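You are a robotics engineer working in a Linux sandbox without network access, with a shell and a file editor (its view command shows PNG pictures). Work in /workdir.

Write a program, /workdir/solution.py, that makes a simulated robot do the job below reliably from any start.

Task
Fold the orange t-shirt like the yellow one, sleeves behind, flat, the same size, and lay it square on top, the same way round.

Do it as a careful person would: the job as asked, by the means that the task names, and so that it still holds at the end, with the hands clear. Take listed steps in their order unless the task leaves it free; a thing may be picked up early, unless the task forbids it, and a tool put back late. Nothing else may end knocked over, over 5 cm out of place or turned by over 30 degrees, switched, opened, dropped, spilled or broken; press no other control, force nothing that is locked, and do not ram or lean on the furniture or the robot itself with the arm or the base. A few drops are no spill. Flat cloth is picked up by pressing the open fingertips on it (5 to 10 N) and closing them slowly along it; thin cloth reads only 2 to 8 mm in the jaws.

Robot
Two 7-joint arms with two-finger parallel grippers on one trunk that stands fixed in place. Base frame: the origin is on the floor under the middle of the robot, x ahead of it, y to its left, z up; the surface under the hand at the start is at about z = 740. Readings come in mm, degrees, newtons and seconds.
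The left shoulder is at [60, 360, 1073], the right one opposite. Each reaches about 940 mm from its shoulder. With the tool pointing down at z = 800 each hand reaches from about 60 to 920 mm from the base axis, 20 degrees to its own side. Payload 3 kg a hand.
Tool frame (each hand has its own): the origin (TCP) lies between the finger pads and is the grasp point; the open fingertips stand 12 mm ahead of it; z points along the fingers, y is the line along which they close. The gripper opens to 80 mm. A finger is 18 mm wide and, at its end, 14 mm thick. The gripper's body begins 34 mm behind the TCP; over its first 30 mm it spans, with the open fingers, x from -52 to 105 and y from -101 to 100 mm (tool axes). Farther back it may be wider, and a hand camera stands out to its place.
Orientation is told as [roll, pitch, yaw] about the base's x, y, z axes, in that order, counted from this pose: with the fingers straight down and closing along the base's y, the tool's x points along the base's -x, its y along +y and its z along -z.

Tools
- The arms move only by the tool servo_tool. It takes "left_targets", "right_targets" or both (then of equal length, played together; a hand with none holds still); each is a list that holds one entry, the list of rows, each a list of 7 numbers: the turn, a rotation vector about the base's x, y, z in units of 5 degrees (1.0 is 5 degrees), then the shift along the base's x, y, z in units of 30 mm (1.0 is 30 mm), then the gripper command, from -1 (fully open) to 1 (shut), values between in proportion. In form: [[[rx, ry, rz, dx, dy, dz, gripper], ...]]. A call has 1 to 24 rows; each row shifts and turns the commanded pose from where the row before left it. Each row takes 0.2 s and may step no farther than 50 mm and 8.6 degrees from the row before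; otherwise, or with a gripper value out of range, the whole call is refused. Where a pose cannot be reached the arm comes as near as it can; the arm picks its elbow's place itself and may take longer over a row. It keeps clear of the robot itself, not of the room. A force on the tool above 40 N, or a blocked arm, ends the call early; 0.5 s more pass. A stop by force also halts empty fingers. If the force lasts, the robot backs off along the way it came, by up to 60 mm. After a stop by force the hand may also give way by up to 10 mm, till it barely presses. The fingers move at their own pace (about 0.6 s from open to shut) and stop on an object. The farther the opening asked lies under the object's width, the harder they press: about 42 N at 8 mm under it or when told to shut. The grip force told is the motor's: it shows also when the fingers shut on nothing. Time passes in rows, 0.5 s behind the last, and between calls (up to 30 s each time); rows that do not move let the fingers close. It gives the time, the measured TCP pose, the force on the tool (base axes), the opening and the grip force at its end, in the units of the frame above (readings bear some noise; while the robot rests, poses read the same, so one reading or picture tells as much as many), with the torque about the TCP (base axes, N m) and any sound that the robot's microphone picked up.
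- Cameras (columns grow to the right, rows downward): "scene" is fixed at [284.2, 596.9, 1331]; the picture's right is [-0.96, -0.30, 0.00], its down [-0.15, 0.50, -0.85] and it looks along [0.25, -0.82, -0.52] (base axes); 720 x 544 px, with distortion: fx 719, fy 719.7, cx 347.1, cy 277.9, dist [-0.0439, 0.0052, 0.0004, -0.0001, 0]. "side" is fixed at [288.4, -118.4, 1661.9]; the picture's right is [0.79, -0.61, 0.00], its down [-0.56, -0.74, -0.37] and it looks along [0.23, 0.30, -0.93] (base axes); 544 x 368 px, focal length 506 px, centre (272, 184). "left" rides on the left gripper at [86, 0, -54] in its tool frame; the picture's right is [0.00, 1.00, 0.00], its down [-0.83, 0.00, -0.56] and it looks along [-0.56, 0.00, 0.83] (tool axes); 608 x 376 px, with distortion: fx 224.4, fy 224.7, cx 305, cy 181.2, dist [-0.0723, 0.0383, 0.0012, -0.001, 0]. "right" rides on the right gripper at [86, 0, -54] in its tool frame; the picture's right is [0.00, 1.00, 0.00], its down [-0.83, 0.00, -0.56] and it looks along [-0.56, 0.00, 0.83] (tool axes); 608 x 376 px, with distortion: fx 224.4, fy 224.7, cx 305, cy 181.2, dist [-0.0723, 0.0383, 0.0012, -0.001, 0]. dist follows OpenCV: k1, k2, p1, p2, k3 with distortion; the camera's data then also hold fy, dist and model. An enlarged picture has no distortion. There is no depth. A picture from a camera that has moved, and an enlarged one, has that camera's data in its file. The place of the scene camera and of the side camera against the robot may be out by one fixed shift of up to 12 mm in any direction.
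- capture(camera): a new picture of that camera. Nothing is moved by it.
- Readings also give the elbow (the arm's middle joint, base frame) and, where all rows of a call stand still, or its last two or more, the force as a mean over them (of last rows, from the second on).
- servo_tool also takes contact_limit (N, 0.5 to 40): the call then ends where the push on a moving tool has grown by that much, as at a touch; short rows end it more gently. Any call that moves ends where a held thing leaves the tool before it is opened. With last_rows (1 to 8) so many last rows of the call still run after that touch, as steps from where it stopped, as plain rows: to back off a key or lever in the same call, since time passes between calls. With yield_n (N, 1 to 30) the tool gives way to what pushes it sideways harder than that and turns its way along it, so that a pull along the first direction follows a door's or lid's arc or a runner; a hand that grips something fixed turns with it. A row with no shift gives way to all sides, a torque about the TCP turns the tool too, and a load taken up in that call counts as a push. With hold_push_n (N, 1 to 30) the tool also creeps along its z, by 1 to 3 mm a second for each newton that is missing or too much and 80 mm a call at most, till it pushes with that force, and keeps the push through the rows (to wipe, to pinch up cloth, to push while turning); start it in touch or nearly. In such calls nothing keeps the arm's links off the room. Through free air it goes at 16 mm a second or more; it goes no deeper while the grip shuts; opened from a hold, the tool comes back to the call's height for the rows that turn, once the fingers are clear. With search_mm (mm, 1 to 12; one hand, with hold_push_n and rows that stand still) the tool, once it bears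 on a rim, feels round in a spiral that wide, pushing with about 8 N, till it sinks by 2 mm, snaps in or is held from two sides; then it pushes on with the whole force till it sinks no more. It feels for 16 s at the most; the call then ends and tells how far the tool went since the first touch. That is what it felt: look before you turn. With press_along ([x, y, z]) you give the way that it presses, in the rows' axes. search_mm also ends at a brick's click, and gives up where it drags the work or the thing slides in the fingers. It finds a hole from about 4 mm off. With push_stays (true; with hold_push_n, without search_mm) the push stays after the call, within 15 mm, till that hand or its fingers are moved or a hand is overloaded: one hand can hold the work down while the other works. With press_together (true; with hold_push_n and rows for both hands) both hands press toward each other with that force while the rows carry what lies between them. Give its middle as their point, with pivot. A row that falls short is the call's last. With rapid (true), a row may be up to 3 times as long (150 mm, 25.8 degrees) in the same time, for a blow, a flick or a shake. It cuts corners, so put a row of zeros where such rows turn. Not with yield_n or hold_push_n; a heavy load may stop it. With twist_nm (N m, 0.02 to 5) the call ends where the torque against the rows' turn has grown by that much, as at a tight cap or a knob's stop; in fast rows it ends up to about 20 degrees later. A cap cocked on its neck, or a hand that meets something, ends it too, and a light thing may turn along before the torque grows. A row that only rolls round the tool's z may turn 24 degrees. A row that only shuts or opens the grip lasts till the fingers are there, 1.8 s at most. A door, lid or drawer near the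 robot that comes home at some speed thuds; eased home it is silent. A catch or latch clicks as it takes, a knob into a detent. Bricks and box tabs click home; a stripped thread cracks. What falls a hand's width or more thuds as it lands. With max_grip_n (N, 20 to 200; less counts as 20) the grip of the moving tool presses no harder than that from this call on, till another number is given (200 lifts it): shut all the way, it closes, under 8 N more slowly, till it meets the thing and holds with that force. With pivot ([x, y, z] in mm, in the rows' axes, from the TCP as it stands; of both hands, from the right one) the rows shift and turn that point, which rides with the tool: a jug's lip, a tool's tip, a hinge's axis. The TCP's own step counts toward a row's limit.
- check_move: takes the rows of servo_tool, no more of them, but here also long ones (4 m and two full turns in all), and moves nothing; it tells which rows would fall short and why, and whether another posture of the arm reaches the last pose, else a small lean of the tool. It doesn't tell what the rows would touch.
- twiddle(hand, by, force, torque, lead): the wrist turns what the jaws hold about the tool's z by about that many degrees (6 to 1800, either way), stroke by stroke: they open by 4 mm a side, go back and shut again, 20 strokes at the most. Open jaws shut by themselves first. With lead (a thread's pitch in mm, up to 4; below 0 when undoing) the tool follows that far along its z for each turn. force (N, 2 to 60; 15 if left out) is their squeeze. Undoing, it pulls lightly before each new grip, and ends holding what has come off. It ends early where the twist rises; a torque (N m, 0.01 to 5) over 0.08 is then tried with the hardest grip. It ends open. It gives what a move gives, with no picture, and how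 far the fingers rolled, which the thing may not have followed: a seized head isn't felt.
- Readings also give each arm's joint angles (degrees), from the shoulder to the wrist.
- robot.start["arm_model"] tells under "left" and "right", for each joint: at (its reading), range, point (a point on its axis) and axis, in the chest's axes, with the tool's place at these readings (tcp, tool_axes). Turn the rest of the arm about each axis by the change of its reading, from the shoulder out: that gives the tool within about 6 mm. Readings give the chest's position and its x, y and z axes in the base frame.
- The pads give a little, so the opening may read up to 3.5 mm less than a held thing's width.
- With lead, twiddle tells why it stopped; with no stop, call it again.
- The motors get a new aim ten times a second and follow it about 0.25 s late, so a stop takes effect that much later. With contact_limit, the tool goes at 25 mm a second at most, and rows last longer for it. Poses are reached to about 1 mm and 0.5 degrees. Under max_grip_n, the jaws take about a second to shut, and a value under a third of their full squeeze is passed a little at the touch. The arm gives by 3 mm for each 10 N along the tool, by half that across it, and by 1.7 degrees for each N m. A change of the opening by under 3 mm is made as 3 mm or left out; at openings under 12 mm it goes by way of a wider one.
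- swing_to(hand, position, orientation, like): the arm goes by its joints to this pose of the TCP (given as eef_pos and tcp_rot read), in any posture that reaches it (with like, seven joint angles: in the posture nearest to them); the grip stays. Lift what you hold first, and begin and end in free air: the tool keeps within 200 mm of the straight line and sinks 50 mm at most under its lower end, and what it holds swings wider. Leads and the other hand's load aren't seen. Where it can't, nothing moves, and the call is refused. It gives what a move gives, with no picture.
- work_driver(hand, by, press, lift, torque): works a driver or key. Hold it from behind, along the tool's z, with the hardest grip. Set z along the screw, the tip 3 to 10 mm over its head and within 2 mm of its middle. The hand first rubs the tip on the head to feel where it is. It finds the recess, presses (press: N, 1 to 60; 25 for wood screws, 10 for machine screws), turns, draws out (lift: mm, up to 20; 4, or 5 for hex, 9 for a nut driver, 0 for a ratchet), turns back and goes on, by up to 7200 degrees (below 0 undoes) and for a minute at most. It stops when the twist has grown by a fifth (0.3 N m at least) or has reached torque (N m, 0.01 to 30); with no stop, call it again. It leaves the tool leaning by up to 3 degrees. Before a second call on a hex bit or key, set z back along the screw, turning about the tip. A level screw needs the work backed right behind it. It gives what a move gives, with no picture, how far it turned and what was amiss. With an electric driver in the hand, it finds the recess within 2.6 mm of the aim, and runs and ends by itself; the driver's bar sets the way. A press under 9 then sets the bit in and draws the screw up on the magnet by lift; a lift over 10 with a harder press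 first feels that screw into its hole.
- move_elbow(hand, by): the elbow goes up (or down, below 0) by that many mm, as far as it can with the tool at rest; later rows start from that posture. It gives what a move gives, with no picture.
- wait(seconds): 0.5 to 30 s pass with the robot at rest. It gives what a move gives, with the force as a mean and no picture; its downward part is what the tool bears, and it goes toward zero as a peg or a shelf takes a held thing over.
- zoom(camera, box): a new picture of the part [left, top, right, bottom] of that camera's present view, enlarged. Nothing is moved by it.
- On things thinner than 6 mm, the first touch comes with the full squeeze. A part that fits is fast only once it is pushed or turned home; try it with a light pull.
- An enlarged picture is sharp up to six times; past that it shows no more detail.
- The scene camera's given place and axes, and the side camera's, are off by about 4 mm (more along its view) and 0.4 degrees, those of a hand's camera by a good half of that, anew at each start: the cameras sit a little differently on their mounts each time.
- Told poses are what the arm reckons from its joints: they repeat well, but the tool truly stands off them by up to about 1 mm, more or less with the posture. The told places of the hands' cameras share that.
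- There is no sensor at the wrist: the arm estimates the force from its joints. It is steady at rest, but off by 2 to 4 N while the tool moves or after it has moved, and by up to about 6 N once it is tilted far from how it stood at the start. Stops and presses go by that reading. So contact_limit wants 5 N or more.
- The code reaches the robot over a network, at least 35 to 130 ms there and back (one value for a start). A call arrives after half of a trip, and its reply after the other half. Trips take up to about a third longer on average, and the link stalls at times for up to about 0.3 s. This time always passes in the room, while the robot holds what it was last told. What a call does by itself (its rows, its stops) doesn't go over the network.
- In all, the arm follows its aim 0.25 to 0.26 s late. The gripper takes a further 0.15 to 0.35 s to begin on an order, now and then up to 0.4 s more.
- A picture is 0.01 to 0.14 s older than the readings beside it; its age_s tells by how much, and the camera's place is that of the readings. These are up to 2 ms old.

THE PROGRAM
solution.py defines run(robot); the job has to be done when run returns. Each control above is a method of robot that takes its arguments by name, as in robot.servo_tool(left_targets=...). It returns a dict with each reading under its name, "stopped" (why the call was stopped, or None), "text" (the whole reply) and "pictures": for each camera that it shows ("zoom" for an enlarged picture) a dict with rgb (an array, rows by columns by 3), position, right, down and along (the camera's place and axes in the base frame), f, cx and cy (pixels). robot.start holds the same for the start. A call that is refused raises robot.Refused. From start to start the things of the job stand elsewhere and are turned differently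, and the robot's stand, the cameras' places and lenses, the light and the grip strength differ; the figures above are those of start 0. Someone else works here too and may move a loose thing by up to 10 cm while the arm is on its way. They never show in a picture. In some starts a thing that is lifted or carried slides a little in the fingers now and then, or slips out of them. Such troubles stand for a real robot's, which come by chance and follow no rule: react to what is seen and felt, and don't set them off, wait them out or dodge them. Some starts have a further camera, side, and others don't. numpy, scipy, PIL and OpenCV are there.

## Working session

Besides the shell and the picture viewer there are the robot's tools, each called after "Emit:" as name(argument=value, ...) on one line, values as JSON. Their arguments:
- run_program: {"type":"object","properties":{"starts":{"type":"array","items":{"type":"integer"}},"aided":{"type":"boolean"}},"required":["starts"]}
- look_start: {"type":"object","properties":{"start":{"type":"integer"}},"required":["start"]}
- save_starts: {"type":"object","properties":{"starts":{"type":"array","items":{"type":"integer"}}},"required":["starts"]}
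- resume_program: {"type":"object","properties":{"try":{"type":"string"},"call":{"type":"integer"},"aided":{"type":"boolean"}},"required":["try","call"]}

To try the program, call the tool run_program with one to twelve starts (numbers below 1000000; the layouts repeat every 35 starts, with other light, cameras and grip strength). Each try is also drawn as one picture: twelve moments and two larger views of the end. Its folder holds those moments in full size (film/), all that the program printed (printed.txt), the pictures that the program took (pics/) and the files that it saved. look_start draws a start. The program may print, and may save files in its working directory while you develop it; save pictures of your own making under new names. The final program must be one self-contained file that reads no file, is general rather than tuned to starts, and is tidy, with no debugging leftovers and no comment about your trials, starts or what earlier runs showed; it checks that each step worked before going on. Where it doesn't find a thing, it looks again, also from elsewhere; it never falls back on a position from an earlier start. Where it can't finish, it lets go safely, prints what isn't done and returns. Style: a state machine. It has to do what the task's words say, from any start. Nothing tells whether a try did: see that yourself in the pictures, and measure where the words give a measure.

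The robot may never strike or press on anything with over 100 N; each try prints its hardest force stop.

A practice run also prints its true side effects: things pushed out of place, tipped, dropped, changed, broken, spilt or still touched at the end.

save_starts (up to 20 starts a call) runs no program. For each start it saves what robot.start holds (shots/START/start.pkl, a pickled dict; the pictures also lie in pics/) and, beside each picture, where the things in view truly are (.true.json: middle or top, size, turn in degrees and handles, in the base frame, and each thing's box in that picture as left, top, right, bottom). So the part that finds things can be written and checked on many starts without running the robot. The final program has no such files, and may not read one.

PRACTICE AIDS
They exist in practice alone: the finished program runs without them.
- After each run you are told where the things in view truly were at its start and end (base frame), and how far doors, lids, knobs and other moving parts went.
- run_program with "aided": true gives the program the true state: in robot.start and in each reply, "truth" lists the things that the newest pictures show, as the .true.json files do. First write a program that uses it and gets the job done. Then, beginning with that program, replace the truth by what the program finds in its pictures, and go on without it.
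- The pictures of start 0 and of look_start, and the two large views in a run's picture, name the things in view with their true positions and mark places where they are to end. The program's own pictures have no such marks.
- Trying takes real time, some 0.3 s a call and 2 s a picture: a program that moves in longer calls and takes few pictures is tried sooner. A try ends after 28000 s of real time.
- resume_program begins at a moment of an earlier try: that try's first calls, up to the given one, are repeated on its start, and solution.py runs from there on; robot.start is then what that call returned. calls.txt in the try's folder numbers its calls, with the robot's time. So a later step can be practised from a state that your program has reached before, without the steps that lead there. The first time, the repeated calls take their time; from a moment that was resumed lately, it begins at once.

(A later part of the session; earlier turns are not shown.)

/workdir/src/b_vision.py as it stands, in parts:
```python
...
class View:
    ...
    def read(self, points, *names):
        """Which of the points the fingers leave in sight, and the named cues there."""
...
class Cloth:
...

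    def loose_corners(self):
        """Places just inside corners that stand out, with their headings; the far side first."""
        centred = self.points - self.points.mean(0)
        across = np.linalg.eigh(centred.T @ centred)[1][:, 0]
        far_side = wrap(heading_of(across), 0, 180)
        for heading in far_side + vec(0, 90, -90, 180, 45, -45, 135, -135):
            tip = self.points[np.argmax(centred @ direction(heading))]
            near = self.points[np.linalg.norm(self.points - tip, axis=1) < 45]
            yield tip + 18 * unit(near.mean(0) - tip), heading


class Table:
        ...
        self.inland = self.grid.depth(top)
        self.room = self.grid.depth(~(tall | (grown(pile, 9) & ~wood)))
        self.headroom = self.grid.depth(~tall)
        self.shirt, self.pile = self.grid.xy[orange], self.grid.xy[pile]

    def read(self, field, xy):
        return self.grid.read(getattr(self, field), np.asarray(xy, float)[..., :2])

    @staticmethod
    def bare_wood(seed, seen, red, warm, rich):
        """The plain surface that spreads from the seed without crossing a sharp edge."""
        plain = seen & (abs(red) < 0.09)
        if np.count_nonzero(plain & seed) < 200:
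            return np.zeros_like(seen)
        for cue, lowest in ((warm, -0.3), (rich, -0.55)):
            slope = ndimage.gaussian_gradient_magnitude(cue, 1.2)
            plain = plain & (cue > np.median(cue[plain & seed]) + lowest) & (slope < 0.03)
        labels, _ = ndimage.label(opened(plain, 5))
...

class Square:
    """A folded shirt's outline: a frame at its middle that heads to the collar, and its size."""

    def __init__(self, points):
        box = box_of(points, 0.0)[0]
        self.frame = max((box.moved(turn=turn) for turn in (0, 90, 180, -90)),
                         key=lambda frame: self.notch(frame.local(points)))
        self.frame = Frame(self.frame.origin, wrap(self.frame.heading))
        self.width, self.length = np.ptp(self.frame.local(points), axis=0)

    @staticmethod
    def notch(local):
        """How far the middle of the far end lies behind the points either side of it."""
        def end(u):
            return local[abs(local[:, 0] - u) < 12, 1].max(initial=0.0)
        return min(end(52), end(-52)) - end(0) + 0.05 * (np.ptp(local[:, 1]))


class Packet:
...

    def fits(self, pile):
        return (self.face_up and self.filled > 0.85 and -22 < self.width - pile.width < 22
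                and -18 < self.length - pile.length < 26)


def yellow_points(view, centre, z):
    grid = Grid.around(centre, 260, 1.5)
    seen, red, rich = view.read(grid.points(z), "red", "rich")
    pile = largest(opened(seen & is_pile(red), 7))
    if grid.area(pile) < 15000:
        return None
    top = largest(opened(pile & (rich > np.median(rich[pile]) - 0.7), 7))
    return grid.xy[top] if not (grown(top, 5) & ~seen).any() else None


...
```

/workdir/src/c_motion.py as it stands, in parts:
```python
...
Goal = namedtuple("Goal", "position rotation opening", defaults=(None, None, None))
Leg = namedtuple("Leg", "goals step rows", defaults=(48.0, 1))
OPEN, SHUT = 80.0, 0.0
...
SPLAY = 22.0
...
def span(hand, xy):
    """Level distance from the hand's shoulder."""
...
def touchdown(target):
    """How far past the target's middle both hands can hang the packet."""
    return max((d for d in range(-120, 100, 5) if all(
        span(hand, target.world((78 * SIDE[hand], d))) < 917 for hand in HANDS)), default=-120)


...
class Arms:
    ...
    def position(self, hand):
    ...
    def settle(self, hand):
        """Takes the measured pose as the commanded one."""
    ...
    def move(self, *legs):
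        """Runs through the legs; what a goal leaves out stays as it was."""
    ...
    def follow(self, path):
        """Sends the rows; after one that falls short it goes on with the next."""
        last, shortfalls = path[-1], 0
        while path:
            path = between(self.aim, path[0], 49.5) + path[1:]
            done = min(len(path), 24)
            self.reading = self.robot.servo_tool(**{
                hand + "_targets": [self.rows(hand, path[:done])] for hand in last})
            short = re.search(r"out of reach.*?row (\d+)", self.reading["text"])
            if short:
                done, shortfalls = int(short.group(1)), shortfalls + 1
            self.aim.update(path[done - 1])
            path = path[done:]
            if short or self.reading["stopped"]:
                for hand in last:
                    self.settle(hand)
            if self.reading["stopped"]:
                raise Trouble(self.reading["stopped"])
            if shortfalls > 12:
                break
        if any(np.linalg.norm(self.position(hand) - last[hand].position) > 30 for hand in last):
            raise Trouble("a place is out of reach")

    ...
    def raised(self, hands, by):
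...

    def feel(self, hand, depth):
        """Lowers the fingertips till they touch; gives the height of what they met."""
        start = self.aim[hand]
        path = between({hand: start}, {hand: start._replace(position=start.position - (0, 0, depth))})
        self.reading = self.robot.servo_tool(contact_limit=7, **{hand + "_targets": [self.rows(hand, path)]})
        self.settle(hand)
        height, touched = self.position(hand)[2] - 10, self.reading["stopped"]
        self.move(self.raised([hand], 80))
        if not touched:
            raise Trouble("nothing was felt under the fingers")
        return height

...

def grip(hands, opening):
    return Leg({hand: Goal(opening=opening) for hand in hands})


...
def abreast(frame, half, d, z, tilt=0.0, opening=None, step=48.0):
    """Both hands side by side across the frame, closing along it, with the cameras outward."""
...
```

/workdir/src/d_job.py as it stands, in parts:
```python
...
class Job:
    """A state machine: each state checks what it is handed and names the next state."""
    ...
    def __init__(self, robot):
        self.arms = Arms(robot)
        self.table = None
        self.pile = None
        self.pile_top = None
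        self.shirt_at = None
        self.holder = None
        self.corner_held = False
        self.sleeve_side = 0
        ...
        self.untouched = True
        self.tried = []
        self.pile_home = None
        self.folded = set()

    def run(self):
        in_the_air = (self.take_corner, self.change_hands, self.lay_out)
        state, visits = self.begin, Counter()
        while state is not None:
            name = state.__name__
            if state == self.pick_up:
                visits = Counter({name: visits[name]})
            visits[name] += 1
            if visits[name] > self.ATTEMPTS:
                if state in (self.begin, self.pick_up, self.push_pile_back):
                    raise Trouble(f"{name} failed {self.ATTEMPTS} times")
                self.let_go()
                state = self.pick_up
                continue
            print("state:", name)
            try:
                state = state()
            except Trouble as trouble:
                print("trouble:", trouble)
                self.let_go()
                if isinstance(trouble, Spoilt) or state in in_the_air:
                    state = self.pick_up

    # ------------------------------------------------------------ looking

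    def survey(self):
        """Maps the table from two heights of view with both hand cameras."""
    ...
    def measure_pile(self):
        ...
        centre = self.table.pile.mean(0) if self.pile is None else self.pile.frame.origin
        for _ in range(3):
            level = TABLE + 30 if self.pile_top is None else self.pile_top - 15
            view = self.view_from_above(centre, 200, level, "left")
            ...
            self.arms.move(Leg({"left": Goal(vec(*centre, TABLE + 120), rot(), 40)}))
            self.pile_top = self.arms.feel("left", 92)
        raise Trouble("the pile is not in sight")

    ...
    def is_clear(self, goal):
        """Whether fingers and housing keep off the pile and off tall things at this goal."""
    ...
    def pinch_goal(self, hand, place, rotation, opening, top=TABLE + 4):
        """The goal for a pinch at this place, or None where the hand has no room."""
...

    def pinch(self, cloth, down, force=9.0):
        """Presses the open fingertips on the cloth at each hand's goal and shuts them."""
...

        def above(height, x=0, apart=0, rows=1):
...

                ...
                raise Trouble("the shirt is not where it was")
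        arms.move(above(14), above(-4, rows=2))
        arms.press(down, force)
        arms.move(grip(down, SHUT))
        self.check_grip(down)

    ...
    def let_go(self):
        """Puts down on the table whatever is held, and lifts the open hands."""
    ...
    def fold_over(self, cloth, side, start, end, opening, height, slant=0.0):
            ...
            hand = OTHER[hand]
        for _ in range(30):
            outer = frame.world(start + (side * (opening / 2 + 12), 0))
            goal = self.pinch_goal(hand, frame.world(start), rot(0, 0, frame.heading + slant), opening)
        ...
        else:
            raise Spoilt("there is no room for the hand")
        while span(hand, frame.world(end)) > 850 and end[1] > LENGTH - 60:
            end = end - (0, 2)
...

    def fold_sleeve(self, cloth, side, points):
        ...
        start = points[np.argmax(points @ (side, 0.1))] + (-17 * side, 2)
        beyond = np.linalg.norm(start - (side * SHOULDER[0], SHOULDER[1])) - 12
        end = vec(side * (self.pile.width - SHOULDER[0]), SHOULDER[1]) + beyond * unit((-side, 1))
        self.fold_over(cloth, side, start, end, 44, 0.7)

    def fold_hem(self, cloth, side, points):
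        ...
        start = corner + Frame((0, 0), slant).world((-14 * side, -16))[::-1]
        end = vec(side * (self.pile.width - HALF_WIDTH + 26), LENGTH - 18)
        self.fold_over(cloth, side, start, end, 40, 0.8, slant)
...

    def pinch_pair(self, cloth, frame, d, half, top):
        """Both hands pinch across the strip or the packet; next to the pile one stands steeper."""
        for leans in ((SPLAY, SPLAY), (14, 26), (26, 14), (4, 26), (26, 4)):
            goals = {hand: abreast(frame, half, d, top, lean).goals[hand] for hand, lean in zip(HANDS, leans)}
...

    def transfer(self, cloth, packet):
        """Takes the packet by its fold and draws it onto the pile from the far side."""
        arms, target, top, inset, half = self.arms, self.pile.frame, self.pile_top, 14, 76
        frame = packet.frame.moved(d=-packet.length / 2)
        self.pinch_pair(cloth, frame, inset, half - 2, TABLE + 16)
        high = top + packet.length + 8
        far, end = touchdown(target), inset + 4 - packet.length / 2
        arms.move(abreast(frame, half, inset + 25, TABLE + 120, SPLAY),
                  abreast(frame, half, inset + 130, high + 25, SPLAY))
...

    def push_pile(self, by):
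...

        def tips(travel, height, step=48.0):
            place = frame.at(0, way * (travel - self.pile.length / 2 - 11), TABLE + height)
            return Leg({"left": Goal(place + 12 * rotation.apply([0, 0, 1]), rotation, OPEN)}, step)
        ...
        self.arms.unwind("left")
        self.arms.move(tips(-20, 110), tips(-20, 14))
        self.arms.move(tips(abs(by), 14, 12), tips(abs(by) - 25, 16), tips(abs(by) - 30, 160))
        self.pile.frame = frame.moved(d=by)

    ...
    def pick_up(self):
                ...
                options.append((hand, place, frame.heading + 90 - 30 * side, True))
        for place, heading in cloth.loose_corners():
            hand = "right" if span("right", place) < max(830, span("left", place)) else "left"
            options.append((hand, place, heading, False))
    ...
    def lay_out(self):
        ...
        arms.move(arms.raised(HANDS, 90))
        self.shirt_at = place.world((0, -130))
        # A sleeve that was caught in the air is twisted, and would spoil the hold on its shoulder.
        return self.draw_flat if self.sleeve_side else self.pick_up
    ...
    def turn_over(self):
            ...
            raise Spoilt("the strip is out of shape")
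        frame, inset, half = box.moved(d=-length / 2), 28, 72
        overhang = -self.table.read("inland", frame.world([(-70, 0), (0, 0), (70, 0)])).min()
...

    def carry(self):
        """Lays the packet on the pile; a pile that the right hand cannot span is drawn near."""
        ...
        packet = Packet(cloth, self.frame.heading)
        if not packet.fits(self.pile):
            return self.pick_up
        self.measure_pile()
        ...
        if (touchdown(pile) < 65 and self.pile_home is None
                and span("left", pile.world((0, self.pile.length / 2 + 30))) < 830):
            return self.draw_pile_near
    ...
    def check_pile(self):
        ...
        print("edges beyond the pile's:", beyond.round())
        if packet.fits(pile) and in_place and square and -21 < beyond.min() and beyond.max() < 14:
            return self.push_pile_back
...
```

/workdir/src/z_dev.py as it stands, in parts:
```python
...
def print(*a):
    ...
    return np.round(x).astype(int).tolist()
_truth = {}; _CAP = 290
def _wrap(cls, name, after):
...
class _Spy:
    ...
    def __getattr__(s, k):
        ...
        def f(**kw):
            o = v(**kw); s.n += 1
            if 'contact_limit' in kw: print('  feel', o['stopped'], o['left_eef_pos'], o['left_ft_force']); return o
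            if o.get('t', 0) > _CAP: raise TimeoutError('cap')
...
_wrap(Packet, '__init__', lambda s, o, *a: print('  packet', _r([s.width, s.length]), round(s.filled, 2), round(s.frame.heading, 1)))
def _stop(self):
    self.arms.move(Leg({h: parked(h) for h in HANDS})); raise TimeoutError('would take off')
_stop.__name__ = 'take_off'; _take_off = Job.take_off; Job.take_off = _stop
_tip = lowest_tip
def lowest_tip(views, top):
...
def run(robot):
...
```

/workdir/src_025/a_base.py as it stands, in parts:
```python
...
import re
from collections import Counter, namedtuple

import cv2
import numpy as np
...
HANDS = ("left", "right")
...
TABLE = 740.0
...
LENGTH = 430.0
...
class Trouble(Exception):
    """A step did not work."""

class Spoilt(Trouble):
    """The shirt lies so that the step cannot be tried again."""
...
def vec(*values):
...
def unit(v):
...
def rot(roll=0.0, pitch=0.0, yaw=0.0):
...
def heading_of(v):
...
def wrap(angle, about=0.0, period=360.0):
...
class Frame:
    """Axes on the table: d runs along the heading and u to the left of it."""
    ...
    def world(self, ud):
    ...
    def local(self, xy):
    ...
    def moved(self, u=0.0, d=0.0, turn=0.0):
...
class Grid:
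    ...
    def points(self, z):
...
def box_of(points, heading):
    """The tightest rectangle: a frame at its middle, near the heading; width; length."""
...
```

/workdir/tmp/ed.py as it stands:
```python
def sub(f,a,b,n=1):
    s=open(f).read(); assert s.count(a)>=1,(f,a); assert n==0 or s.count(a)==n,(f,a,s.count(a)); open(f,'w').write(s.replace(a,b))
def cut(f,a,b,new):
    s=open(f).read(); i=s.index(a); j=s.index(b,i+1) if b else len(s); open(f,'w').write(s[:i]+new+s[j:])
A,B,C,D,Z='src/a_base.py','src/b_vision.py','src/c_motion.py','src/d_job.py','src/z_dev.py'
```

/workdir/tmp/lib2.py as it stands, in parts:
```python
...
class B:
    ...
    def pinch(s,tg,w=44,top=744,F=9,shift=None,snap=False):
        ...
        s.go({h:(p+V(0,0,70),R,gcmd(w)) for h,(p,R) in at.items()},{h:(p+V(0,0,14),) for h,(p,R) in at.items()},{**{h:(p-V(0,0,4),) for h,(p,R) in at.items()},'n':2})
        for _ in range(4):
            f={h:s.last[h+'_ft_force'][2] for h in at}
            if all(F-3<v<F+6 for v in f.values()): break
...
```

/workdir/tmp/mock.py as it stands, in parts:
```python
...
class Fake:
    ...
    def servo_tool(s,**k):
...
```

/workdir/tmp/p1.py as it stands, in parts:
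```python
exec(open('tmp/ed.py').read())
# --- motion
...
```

```bash
cd /workdir && cat > tmp/p2.py <<'E'
exec(open('tmp/ed.py').read())
sub(A,"from collections import Counter, namedtuple\n","from collections import Counter, namedtuple\nfrom contextlib import suppress\n")
sub(A,'''class Spoilt(Trouble):''','''class Bump(Trouble):
    """A move was stopped by force."""


class Spoilt(Trouble):''')
# vision
cut(B,"class Square:","    @staticmethod\n    def notch",'''class Square:
    """A folded shirt's outline: a frame at its middle that heads to the collar, and its size."""

    THIN_TIPS = 6.0

    def __init__(self, points):
        box = box_of(points, 0.0)[0]
        frame = max((box.moved(turn=turn) for turn in (0, 90, 180, -90)),
                    key=lambda frame: self.notch(frame.local(points)))
        self.frame = Frame(frame.world((0, self.THIN_TIPS / 2)), wrap(frame.heading))
        self.width, self.length = np.ptp(frame.local(points), axis=0) + (0, self.THIN_TIPS)

''')
cut(B,"    def fits(self, pile):","def yellow_points",'''    def matches(self, pile, within):
        return (self.face_up and self.filled > 0.82 and abs(self.width - pile.width) < within
                and abs(self.length - pile.length) < within)


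''')
sub(B,'''    def loose_corners(self):''','''    def blunt_end(self):
        """Of a shirt drawn out by its diagonal, a place at the sleeve's end and its heading."""
        centred = self.points - self.points.mean(0)
        along = np.linalg.eigh(centred.T @ centred)[1][:, 1]
        ends = []
        for way in (along, -along):
            reach = centred @ way
            ends.append((np.count_nonzero(reach > reach.max() - 60),
                         self.points[reach > reach.max() - 36].mean(0), heading_of(way)))
        return max(ends, key=lambda end: end[0])[1:]

    def loose_corners(self):''')
# motion
sub(C,"for d in range(-120, 100, 5) if all(","for d in range(-120, 85, 5) if all(")
sub(C,'''                raise Trouble(self.reading["stopped"])
''','''                raise (Bump if "force" in self.reading["stopped"] else Trouble)(self.reading["stopped"])
''')
cut(C,"    def feel(self","def grip(",'''    def feel(self, hand, lowest):
        """Lowers the fingertips slowly till they touch; gives the height of what they met."""
        while self.position(hand)[2] - 12 > lowest:
            rows = [[0, 0, 0, 0, 0, -2.5 / 30, 1 - self.aim[hand].opening / 40]] * 20
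            self.reading = self.robot.servo_tool(contact_limit=7, **{hand + "_targets": [rows]})
            self.settle(hand)
            if self.reading["stopped"]:
                break
        height = self.position(hand)[2] - 11
        self.move(self.raised([hand], 80))
        return height

    def press(self, hands, force):
        """Goes up or down a little till each hand's fingertips bear on the cloth."""
        for _ in range(6):
            missing = {hand: force - self.reading[hand + "_ft_force"][2] for hand in hands}
            if all(-5 < value < 3 for value in missing.values()):
                return
            self.move(Leg({hand: Goal(self.aim[hand].position - (0, 0, np.clip(value * 0.5, -6, 4)))
                           for hand, value in missing.items()}))

    def pinch_up(self, hands):
        """Presses and shuts the fingers; if they judder on the table, it goes on from there."""
        for _ in range(5):
            with suppress(Bump):
                self.press(hands, 8.5)
                return self.move(grip(hands, SHUT))
            for hand in hands:
                if self.reading[hand + "_width"] > 12:
                    self.aim[hand] = self.aim[hand]._replace(opening=self.reading[hand + "_width"])
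        raise Trouble("the fingers do not slide shut")


''')
# job
sub(D,'''self.pile_top = self.arms.feel("left", 92)''','''height = self.arms.feel("left", TABLE + 10)
            self.pile_top = height if TABLE + 12 < height < TABLE + 100 else None''')
sub(D,"        for _ in range(3):\n            level = TABLE + 30 if self.pile_top is None else self.pile_top - 15","        for _ in range(4):\n            level = TABLE + 30 if self.pile_top is None else self.pile_top - 17")
sub(D,"def pinch(self, cloth, down, force=9.0):","def pinch(self, cloth, down):")
sub(D,'''        arms.move(above(14), above(-4, rows=2))
        arms.press(down, force)
        arms.move(grip(down, SHUT))
''','''        with suppress(Bump):
            arms.move(above(12), above(-4, rows=3))
        if any(arms.position(hand)[2] > goal.position[2] + 15 for hand, goal in down.items()):
            raise Trouble("something is under the hand")
        arms.pinch_up(down)
''')
cut(D,"        for _ in range(30):\n            outer","        while span(hand",'''        shifts = [vec(-side * u, d) for u in range(0, 60, 4) for d in range(-40, 41, 4)]
        for shift in sorted(shifts, key=np.linalg.norm):
            place = frame.world(start + shift)
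            outer = frame.world(start + shift + (side * (opening / 2 + 12), 0))
            if cloth.grid.read(cloth.depth, place) < 6 or self.table.read("inland", outer) < -8:
                continue
            goal = self.pinch_goal(hand, place, rot(0, 0, frame.heading + slant), opening)
            if goal:
                break
        else:
            raise Spoilt("there is no room for the hand")
        start, end = start + shift, end + shift * (-1, 1)
''')
sub(D,"SHOULDER[1])) - 12\n","SHOULDER[1])) - 21\n")
sub(D,"beyond * unit((-side, 1))","beyond * unit((-side, 0.9))")
sub(D,"HALF_WIDTH + 26)","HALF_WIDTH + 31)")
sub(D,'''def pinch_pair(self, cloth, frame, d, half, top):''','''def pinch_pair(self, cloth, frame, d, half, top, splay):''')
sub(D,"((SPLAY, SPLAY), (14, 26)","((splay, splay), (14, 26)")
sub(D,'''        self.pinch_pair(cloth, frame, inset, half - 2, TABLE + 16)
        high = top + packet.length + 8
        far, end = touchdown(target), inset + 4 - packet.length / 2
''','''        self.pinch_pair(cloth, frame, inset, half - 2, TABLE + 16, SPLAY)
        high = top + self.pile.length + 4
        far, end = touchdown(target), inset + 9 - self.pile.length / 2
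''')
sub(D,"self.pile_top, 14, 76","self.pile_top, 14, 75")
sub(D,'''        self.arms.move(tips(-20, 110), tips(-20, 14))
        self.arms.move(tips(abs(by), 14, 12), tips(abs(by) - 25, 16), tips(abs(by) - 30, 160))
''','''        self.arms.move(tips(-20, 110), tips(-20, 13))
        for _ in range(5):
            with suppress(Bump):
                self.arms.move(tips(abs(by), 13, 6))
                break
        self.arms.move(tips(abs(by) - 25, 16, 25), tips(abs(by) - 30, 160))
''')
sub(D,"self.pile.length / 2 - 11)","self.pile.length / 2 - 8)")
cut(D,"        frame, inset, half = box.moved(d=-length / 2), 28, 72","    def carry(self):",'''        local = box.local(cloth.points)
        collar, hem = (box.world(((band[:, 0].min() + band[:, 0].max()) / 2, d))
                       for d in (45 - length / 2, length / 2 - 70)
                       for band in [local[abs(local[:, 1] - d) < 20]])
        frame, half, splay = Frame(collar, heading_of(hem - collar)).moved(d=-45), 68, SPLAY + 3
        inset = next((d for d in range(28, 80, 2) if self.table.read(
            "inland", frame.world([(-half, d), (half, d)])).min() > 18), 80)
        end = length - LENGTH + 2 * self.pile.length - inset - 29

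        def across(d, z, opening=None, step=49.0, apart=0):
            return abreast(frame, half + apart, d, TABLE + z, splay, opening, step)

        def fits(d, z):
            return all(self.is_clear(goal) and span(hand, goal.position) < 800
                       for hand, goal in across(d, z, 30).goals.items())

        # Drawing the strip toward the robot keeps the hem in reach and the hands off the pile.
        pulls = [pull for pull in range(0, 200, 10) if frame.world((0, inset - pull))[0] > 250] or [0]
        pull = next((pull for pull in pulls if fits(end + 60 - pull, 35)), pulls[-1])
        rise = next((rise for rise in range(0, 40, 4) if fits(end + 35 - pull, 35 + rise)), 0)
        onward = next((d for d in (60, 50, 40) if fits(end + d - pull, 40 + rise)), 35)
        self.pinch_pair(cloth, frame, inset, half - 1, TABLE + 8, splay)
        start, end, radius = inset - pull, end - pull, (end - inset) / 2
        legs = [across(start, 40, step=40)] if pull else []
        legs += [across(start + radius * (1 - np.cos(angle)),
                        25 + 0.8 * radius * np.sin(angle) + (10 + rise) * angle / np.pi)
                 for angle in np.radians([60, 120, 180])]
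        arms.move(*legs, grip(HANDS, 30), across(end + onward, 40 + rise, step=25),
                  across(end + onward, 140, apart=60))
        self.shirt_at = frame.world((0, end - 60))
        return self.carry

''')
sub(D,"        if not packet.fits(self.pile):\n","        if not packet.matches(self.pile, 36):\n")
sub(D,"pile.world((0, self.pile.length / 2 + 30))","pile.world((0, self.pile.length / 2 + 27))")
sub(D,"if packet.fits(pile) and in_place and square and -21 < beyond.min() and beyond.max() < 14:","if packet.matches(pile, 23) and in_place and square and -22 < beyond.min() and beyond.max() < 14:")
sub(D,'''        for place, heading in cloth.loose_corners():
''','''        if self.drawn_out:
            place, heading = cloth.blunt_end()
            options.append((min(HANDS, key=lambda hand: span(hand, place)), place, heading, True))
        for place, heading in cloth.loose_corners():
''')
sub(D,"        self.tried = []\n        self.holder, self.corner_held = hand,","        self.tried, self.drawn_out = [], False\n        self.holder, self.corner_held = hand,")
sub(D,"        self.tried = []\n        self.pile_home","        self.drawn_out = False\n        self.tried = []\n        self.pile_home")
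sub(D,"        self.shirt_at = place.world((0, -130))\n","        self.shirt_at, self.drawn_out = place.world((0, -130)), not self.sleeve_side\n")
cut(D,"    def run(self):","    # ------------------------------------------------------------ looking",'''    def run(self):
        in_the_air = (self.take_corner, self.change_hands, self.lay_out)
        state, visits = self.begin, Counter()
        while state is not None:
            name = state.__name__
            if state == self.pick_up:
                visits.clear()
            if self.arms.reading["t"] > {self.take_off: 1500, self.pick_up: 2000}.get(state, np.inf):
                raise Trouble("it did not come out neat in several tries")
            visits[name] += 1
            if visits[name] > self.ATTEMPTS:
                if state in (self.begin, self.push_pile_back):
                    raise Trouble(f"{name} failed {self.ATTEMPTS} times")
                self.let_go()
                state = self.pick_up
                continue
            print("state:", name)
            try:
                state = state()
            except Trouble as trouble:
                print("trouble:", trouble)
                self.let_go()
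                if isinstance(trouble, Spoilt) or state in in_the_air:
                    state = self.pick_up

''')
sub(Z,"_CAP = 290","_CAP = 470")
cut(Z,"def _stop(self):","_tip = lowest_tip",'''_back = Job.push_pile_back
def push_pile_back(self):
    nxt = _back(self)
    if nxt is None and _FORCE:
        print('DONE; forced redo'); self.pile_home = None; return self.take_off
    return nxt
Job.push_pile_back = push_pile_back; _FORCE = True
''')
sub(Z,"print('  feel', o['stopped'], o","print('  feel', str(o['stopped'])[55:85], o")
E
python tmp/p2.py && sh mk.sh src/z_dev.py && python tmp/mock.py 2>&1 | tail -32 | tr '\n' ';'
```

```text
state: begin;state: pick_up;state: take_corner;state: lay_out;state: draw_flat;state: check_flat;state: fold_sides;state: turn_over;state: carry;state: draw_pile_near;state: carry;state: check_pile;edges beyond the pile's: [  2. -20.  12.   9.];state: push_pile_back;state: push_pile_back;state: push_pile_back;state: push_pile_back;state: push_pile_back;Not done: the orange t-shirt is not folded on the pile; push_pile_back failed 5 times;217.69999999999987;
```

```bash
cd /workdir && ls && wc -l src/*.py solution.py && cat src/z_dev.py && cat mk.sh
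```

```text
mk.sh
pics
runs
shots
solution.py
src
src_016
src_024
src_025
start0
tmp
   179 src/a_base.py
   236 src/b_vision.py
   326 src/c_motion.py
   558 src/d_job.py
    60 src/z_dev.py
  1359 solution.py
  2718 total


# ======== development tail
import pickle, os, time, traceback, builtins
_LOG = open('log.txt', 'w'); _LOOKS = []; _J = {}; _T0 = time.time()
def print(*a):
    t = _J['job'].arms.reading['t'] if 'job' in _J else 0
    builtins.print(f'{t:6.1f}', *a, file=_LOG, flush=True)
def _r(x):
    return np.round(x).astype(int).tolist()
_truth = {}; _CAP = 470
def _wrap(cls, name, after):
    f = getattr(cls, name)
    def g(self, *a, **k):
        if cls is Job: _J['job'] = self
        out = f(self, *a, **k); after(self, out, *a, **k); return out
    g.__name__ = name; setattr(cls, name, g)
class _Spy:
    def __init__(s, r): s._r = r; s.n = 0
    def __getattr__(s, k):
        v = getattr(s._r, k)
        if k in ('start', 'Refused') or not callable(v): return v
        def f(**kw):
            o = v(**kw); s.n += 1
            if 'contact_limit' in kw: print('  feel', str(o['stopped'])[55:85], o['left_eef_pos'], o['left_ft_force']); return o
            if o.get('t', 0) > _CAP: raise TimeoutError('cap')
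            for t in o.get('truth') or []: _truth[t['name'].split()[-2]] = t
            if o['stopped'] or 'short by' in o['text']:
                print('!!', s.n, [l[:150] for l in o['text'].split('\n') if not re.match(r'(t:|left_|right_|chest|left j|right j|stops so)', l)], *[(_r(o[h+'_eef_pos']), _r(o[h+'_joint angles'])) for h in HANDS])
            for p in (o.get('pictures') or {}).values(): _J['pic'] = p
            return o
        return f
def _looked(self, cloth, *a, **k):
    st = [f.name for f in traceback.extract_stack() if f.name not in ('g', '_looked', 'look')][-1]
    T = _truth.get('orange', {})
    print('  look', st, 'call', self.arms.robot.n, 'area', int(cloth.area), 'up' if cloth.face_up else '', '' if cloth.whole else 'CUT', 'top', T.get('top_z'))
    _LOOKS.append((st, _J['pic'], T, _r(cloth.middle()), (self.pile.frame.origin, self.pile.frame.heading, self.pile.width, self.pile.length) if self.pile else None)); pickle.dump(_LOOKS, open('looks.pkl', 'wb'))
_wrap(Job, 'look', _looked)
_wrap(Job, 'run', lambda *a: None)
_wrap(Job, 'measure_pile', lambda s, o: print('  pile', _r(s.pile.frame.origin), round(s.pile.frame.heading, 1), _r([s.pile.width, s.pile.length, s.pile_top]), _truth.get('yellow', {}).get('centre'), _truth.get('yellow', {}).get('yaw')))
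_wrap(Job, 'pinch', lambda s, o, c, t, *a, **k: print('  pinch call', s.arms.robot.n, *[f"{h[0]}{_r(s.arms.position(h))} F{s.arms.reading[h+'_ft_force'][2]} w{s.arms.reading[h+'_width']} q{_r(s.arms.reading[h+'_joint angles'])}" for h in t]))
_wrap(Cloth, 'find', lambda s, o, sh: print('  yoke' if sh is YOKE else '  flank', _r(o[0].origin), round(o[0].heading), o[1], round(o[2], 1)))
_wrap(Cloth, 'find_body', lambda s, o, g: print('  body', _r(o[0].origin), round(o[0].heading, 1), np.percentile(o[1], [50, 85, 100]).round(1), 'collar', np.mean(abs(s.grid.read(s.depth, o[0].world(trace(YOKE[2:], 10)[0])))).round(1), 'plan', _r(g.origin), g.heading))
_wrap(Packet, '__init__', lambda s, o, *a: print('  packet', _r([s.width, s.length]), round(s.filled, 2), round(s.frame.heading, 1)))
_back = Job.push_pile_back
def push_pile_back(self):
    nxt = _back(self)
    if nxt is None and _FORCE:
        print('DONE; forced redo'); self.pile_home = None; return self.take_off
    return nxt
Job.push_pile_back = push_pile_back; _FORCE = True
_tip = lowest_tip
def lowest_tip(views, top):
    t = _tip(views, top); o = _truth.get('orange', {}).get('own_corners')
    print('  tip', _r(t), 'len', round(top[2] - t[2]), o and min(o, key=lambda p: p[2]), o and [int(p[2]) for p in o]); return t
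_run = run
def run(robot):
    try: _run(_Spy(robot))
    except Exception: print(traceback.format_exc())
    print('end real', int(time.time() - _T0))
cd /workdir; cat src/a_base.py src/b_vision.py src/c_motion.py src/d_job.py $@ > solution.py; python -m pyflakes solution.py 2>/dev/null; python -c "exec(compile(open('solution.py').read().replace(\"open('log.txt', 'w')\",'None'),'s','exec'))"
```

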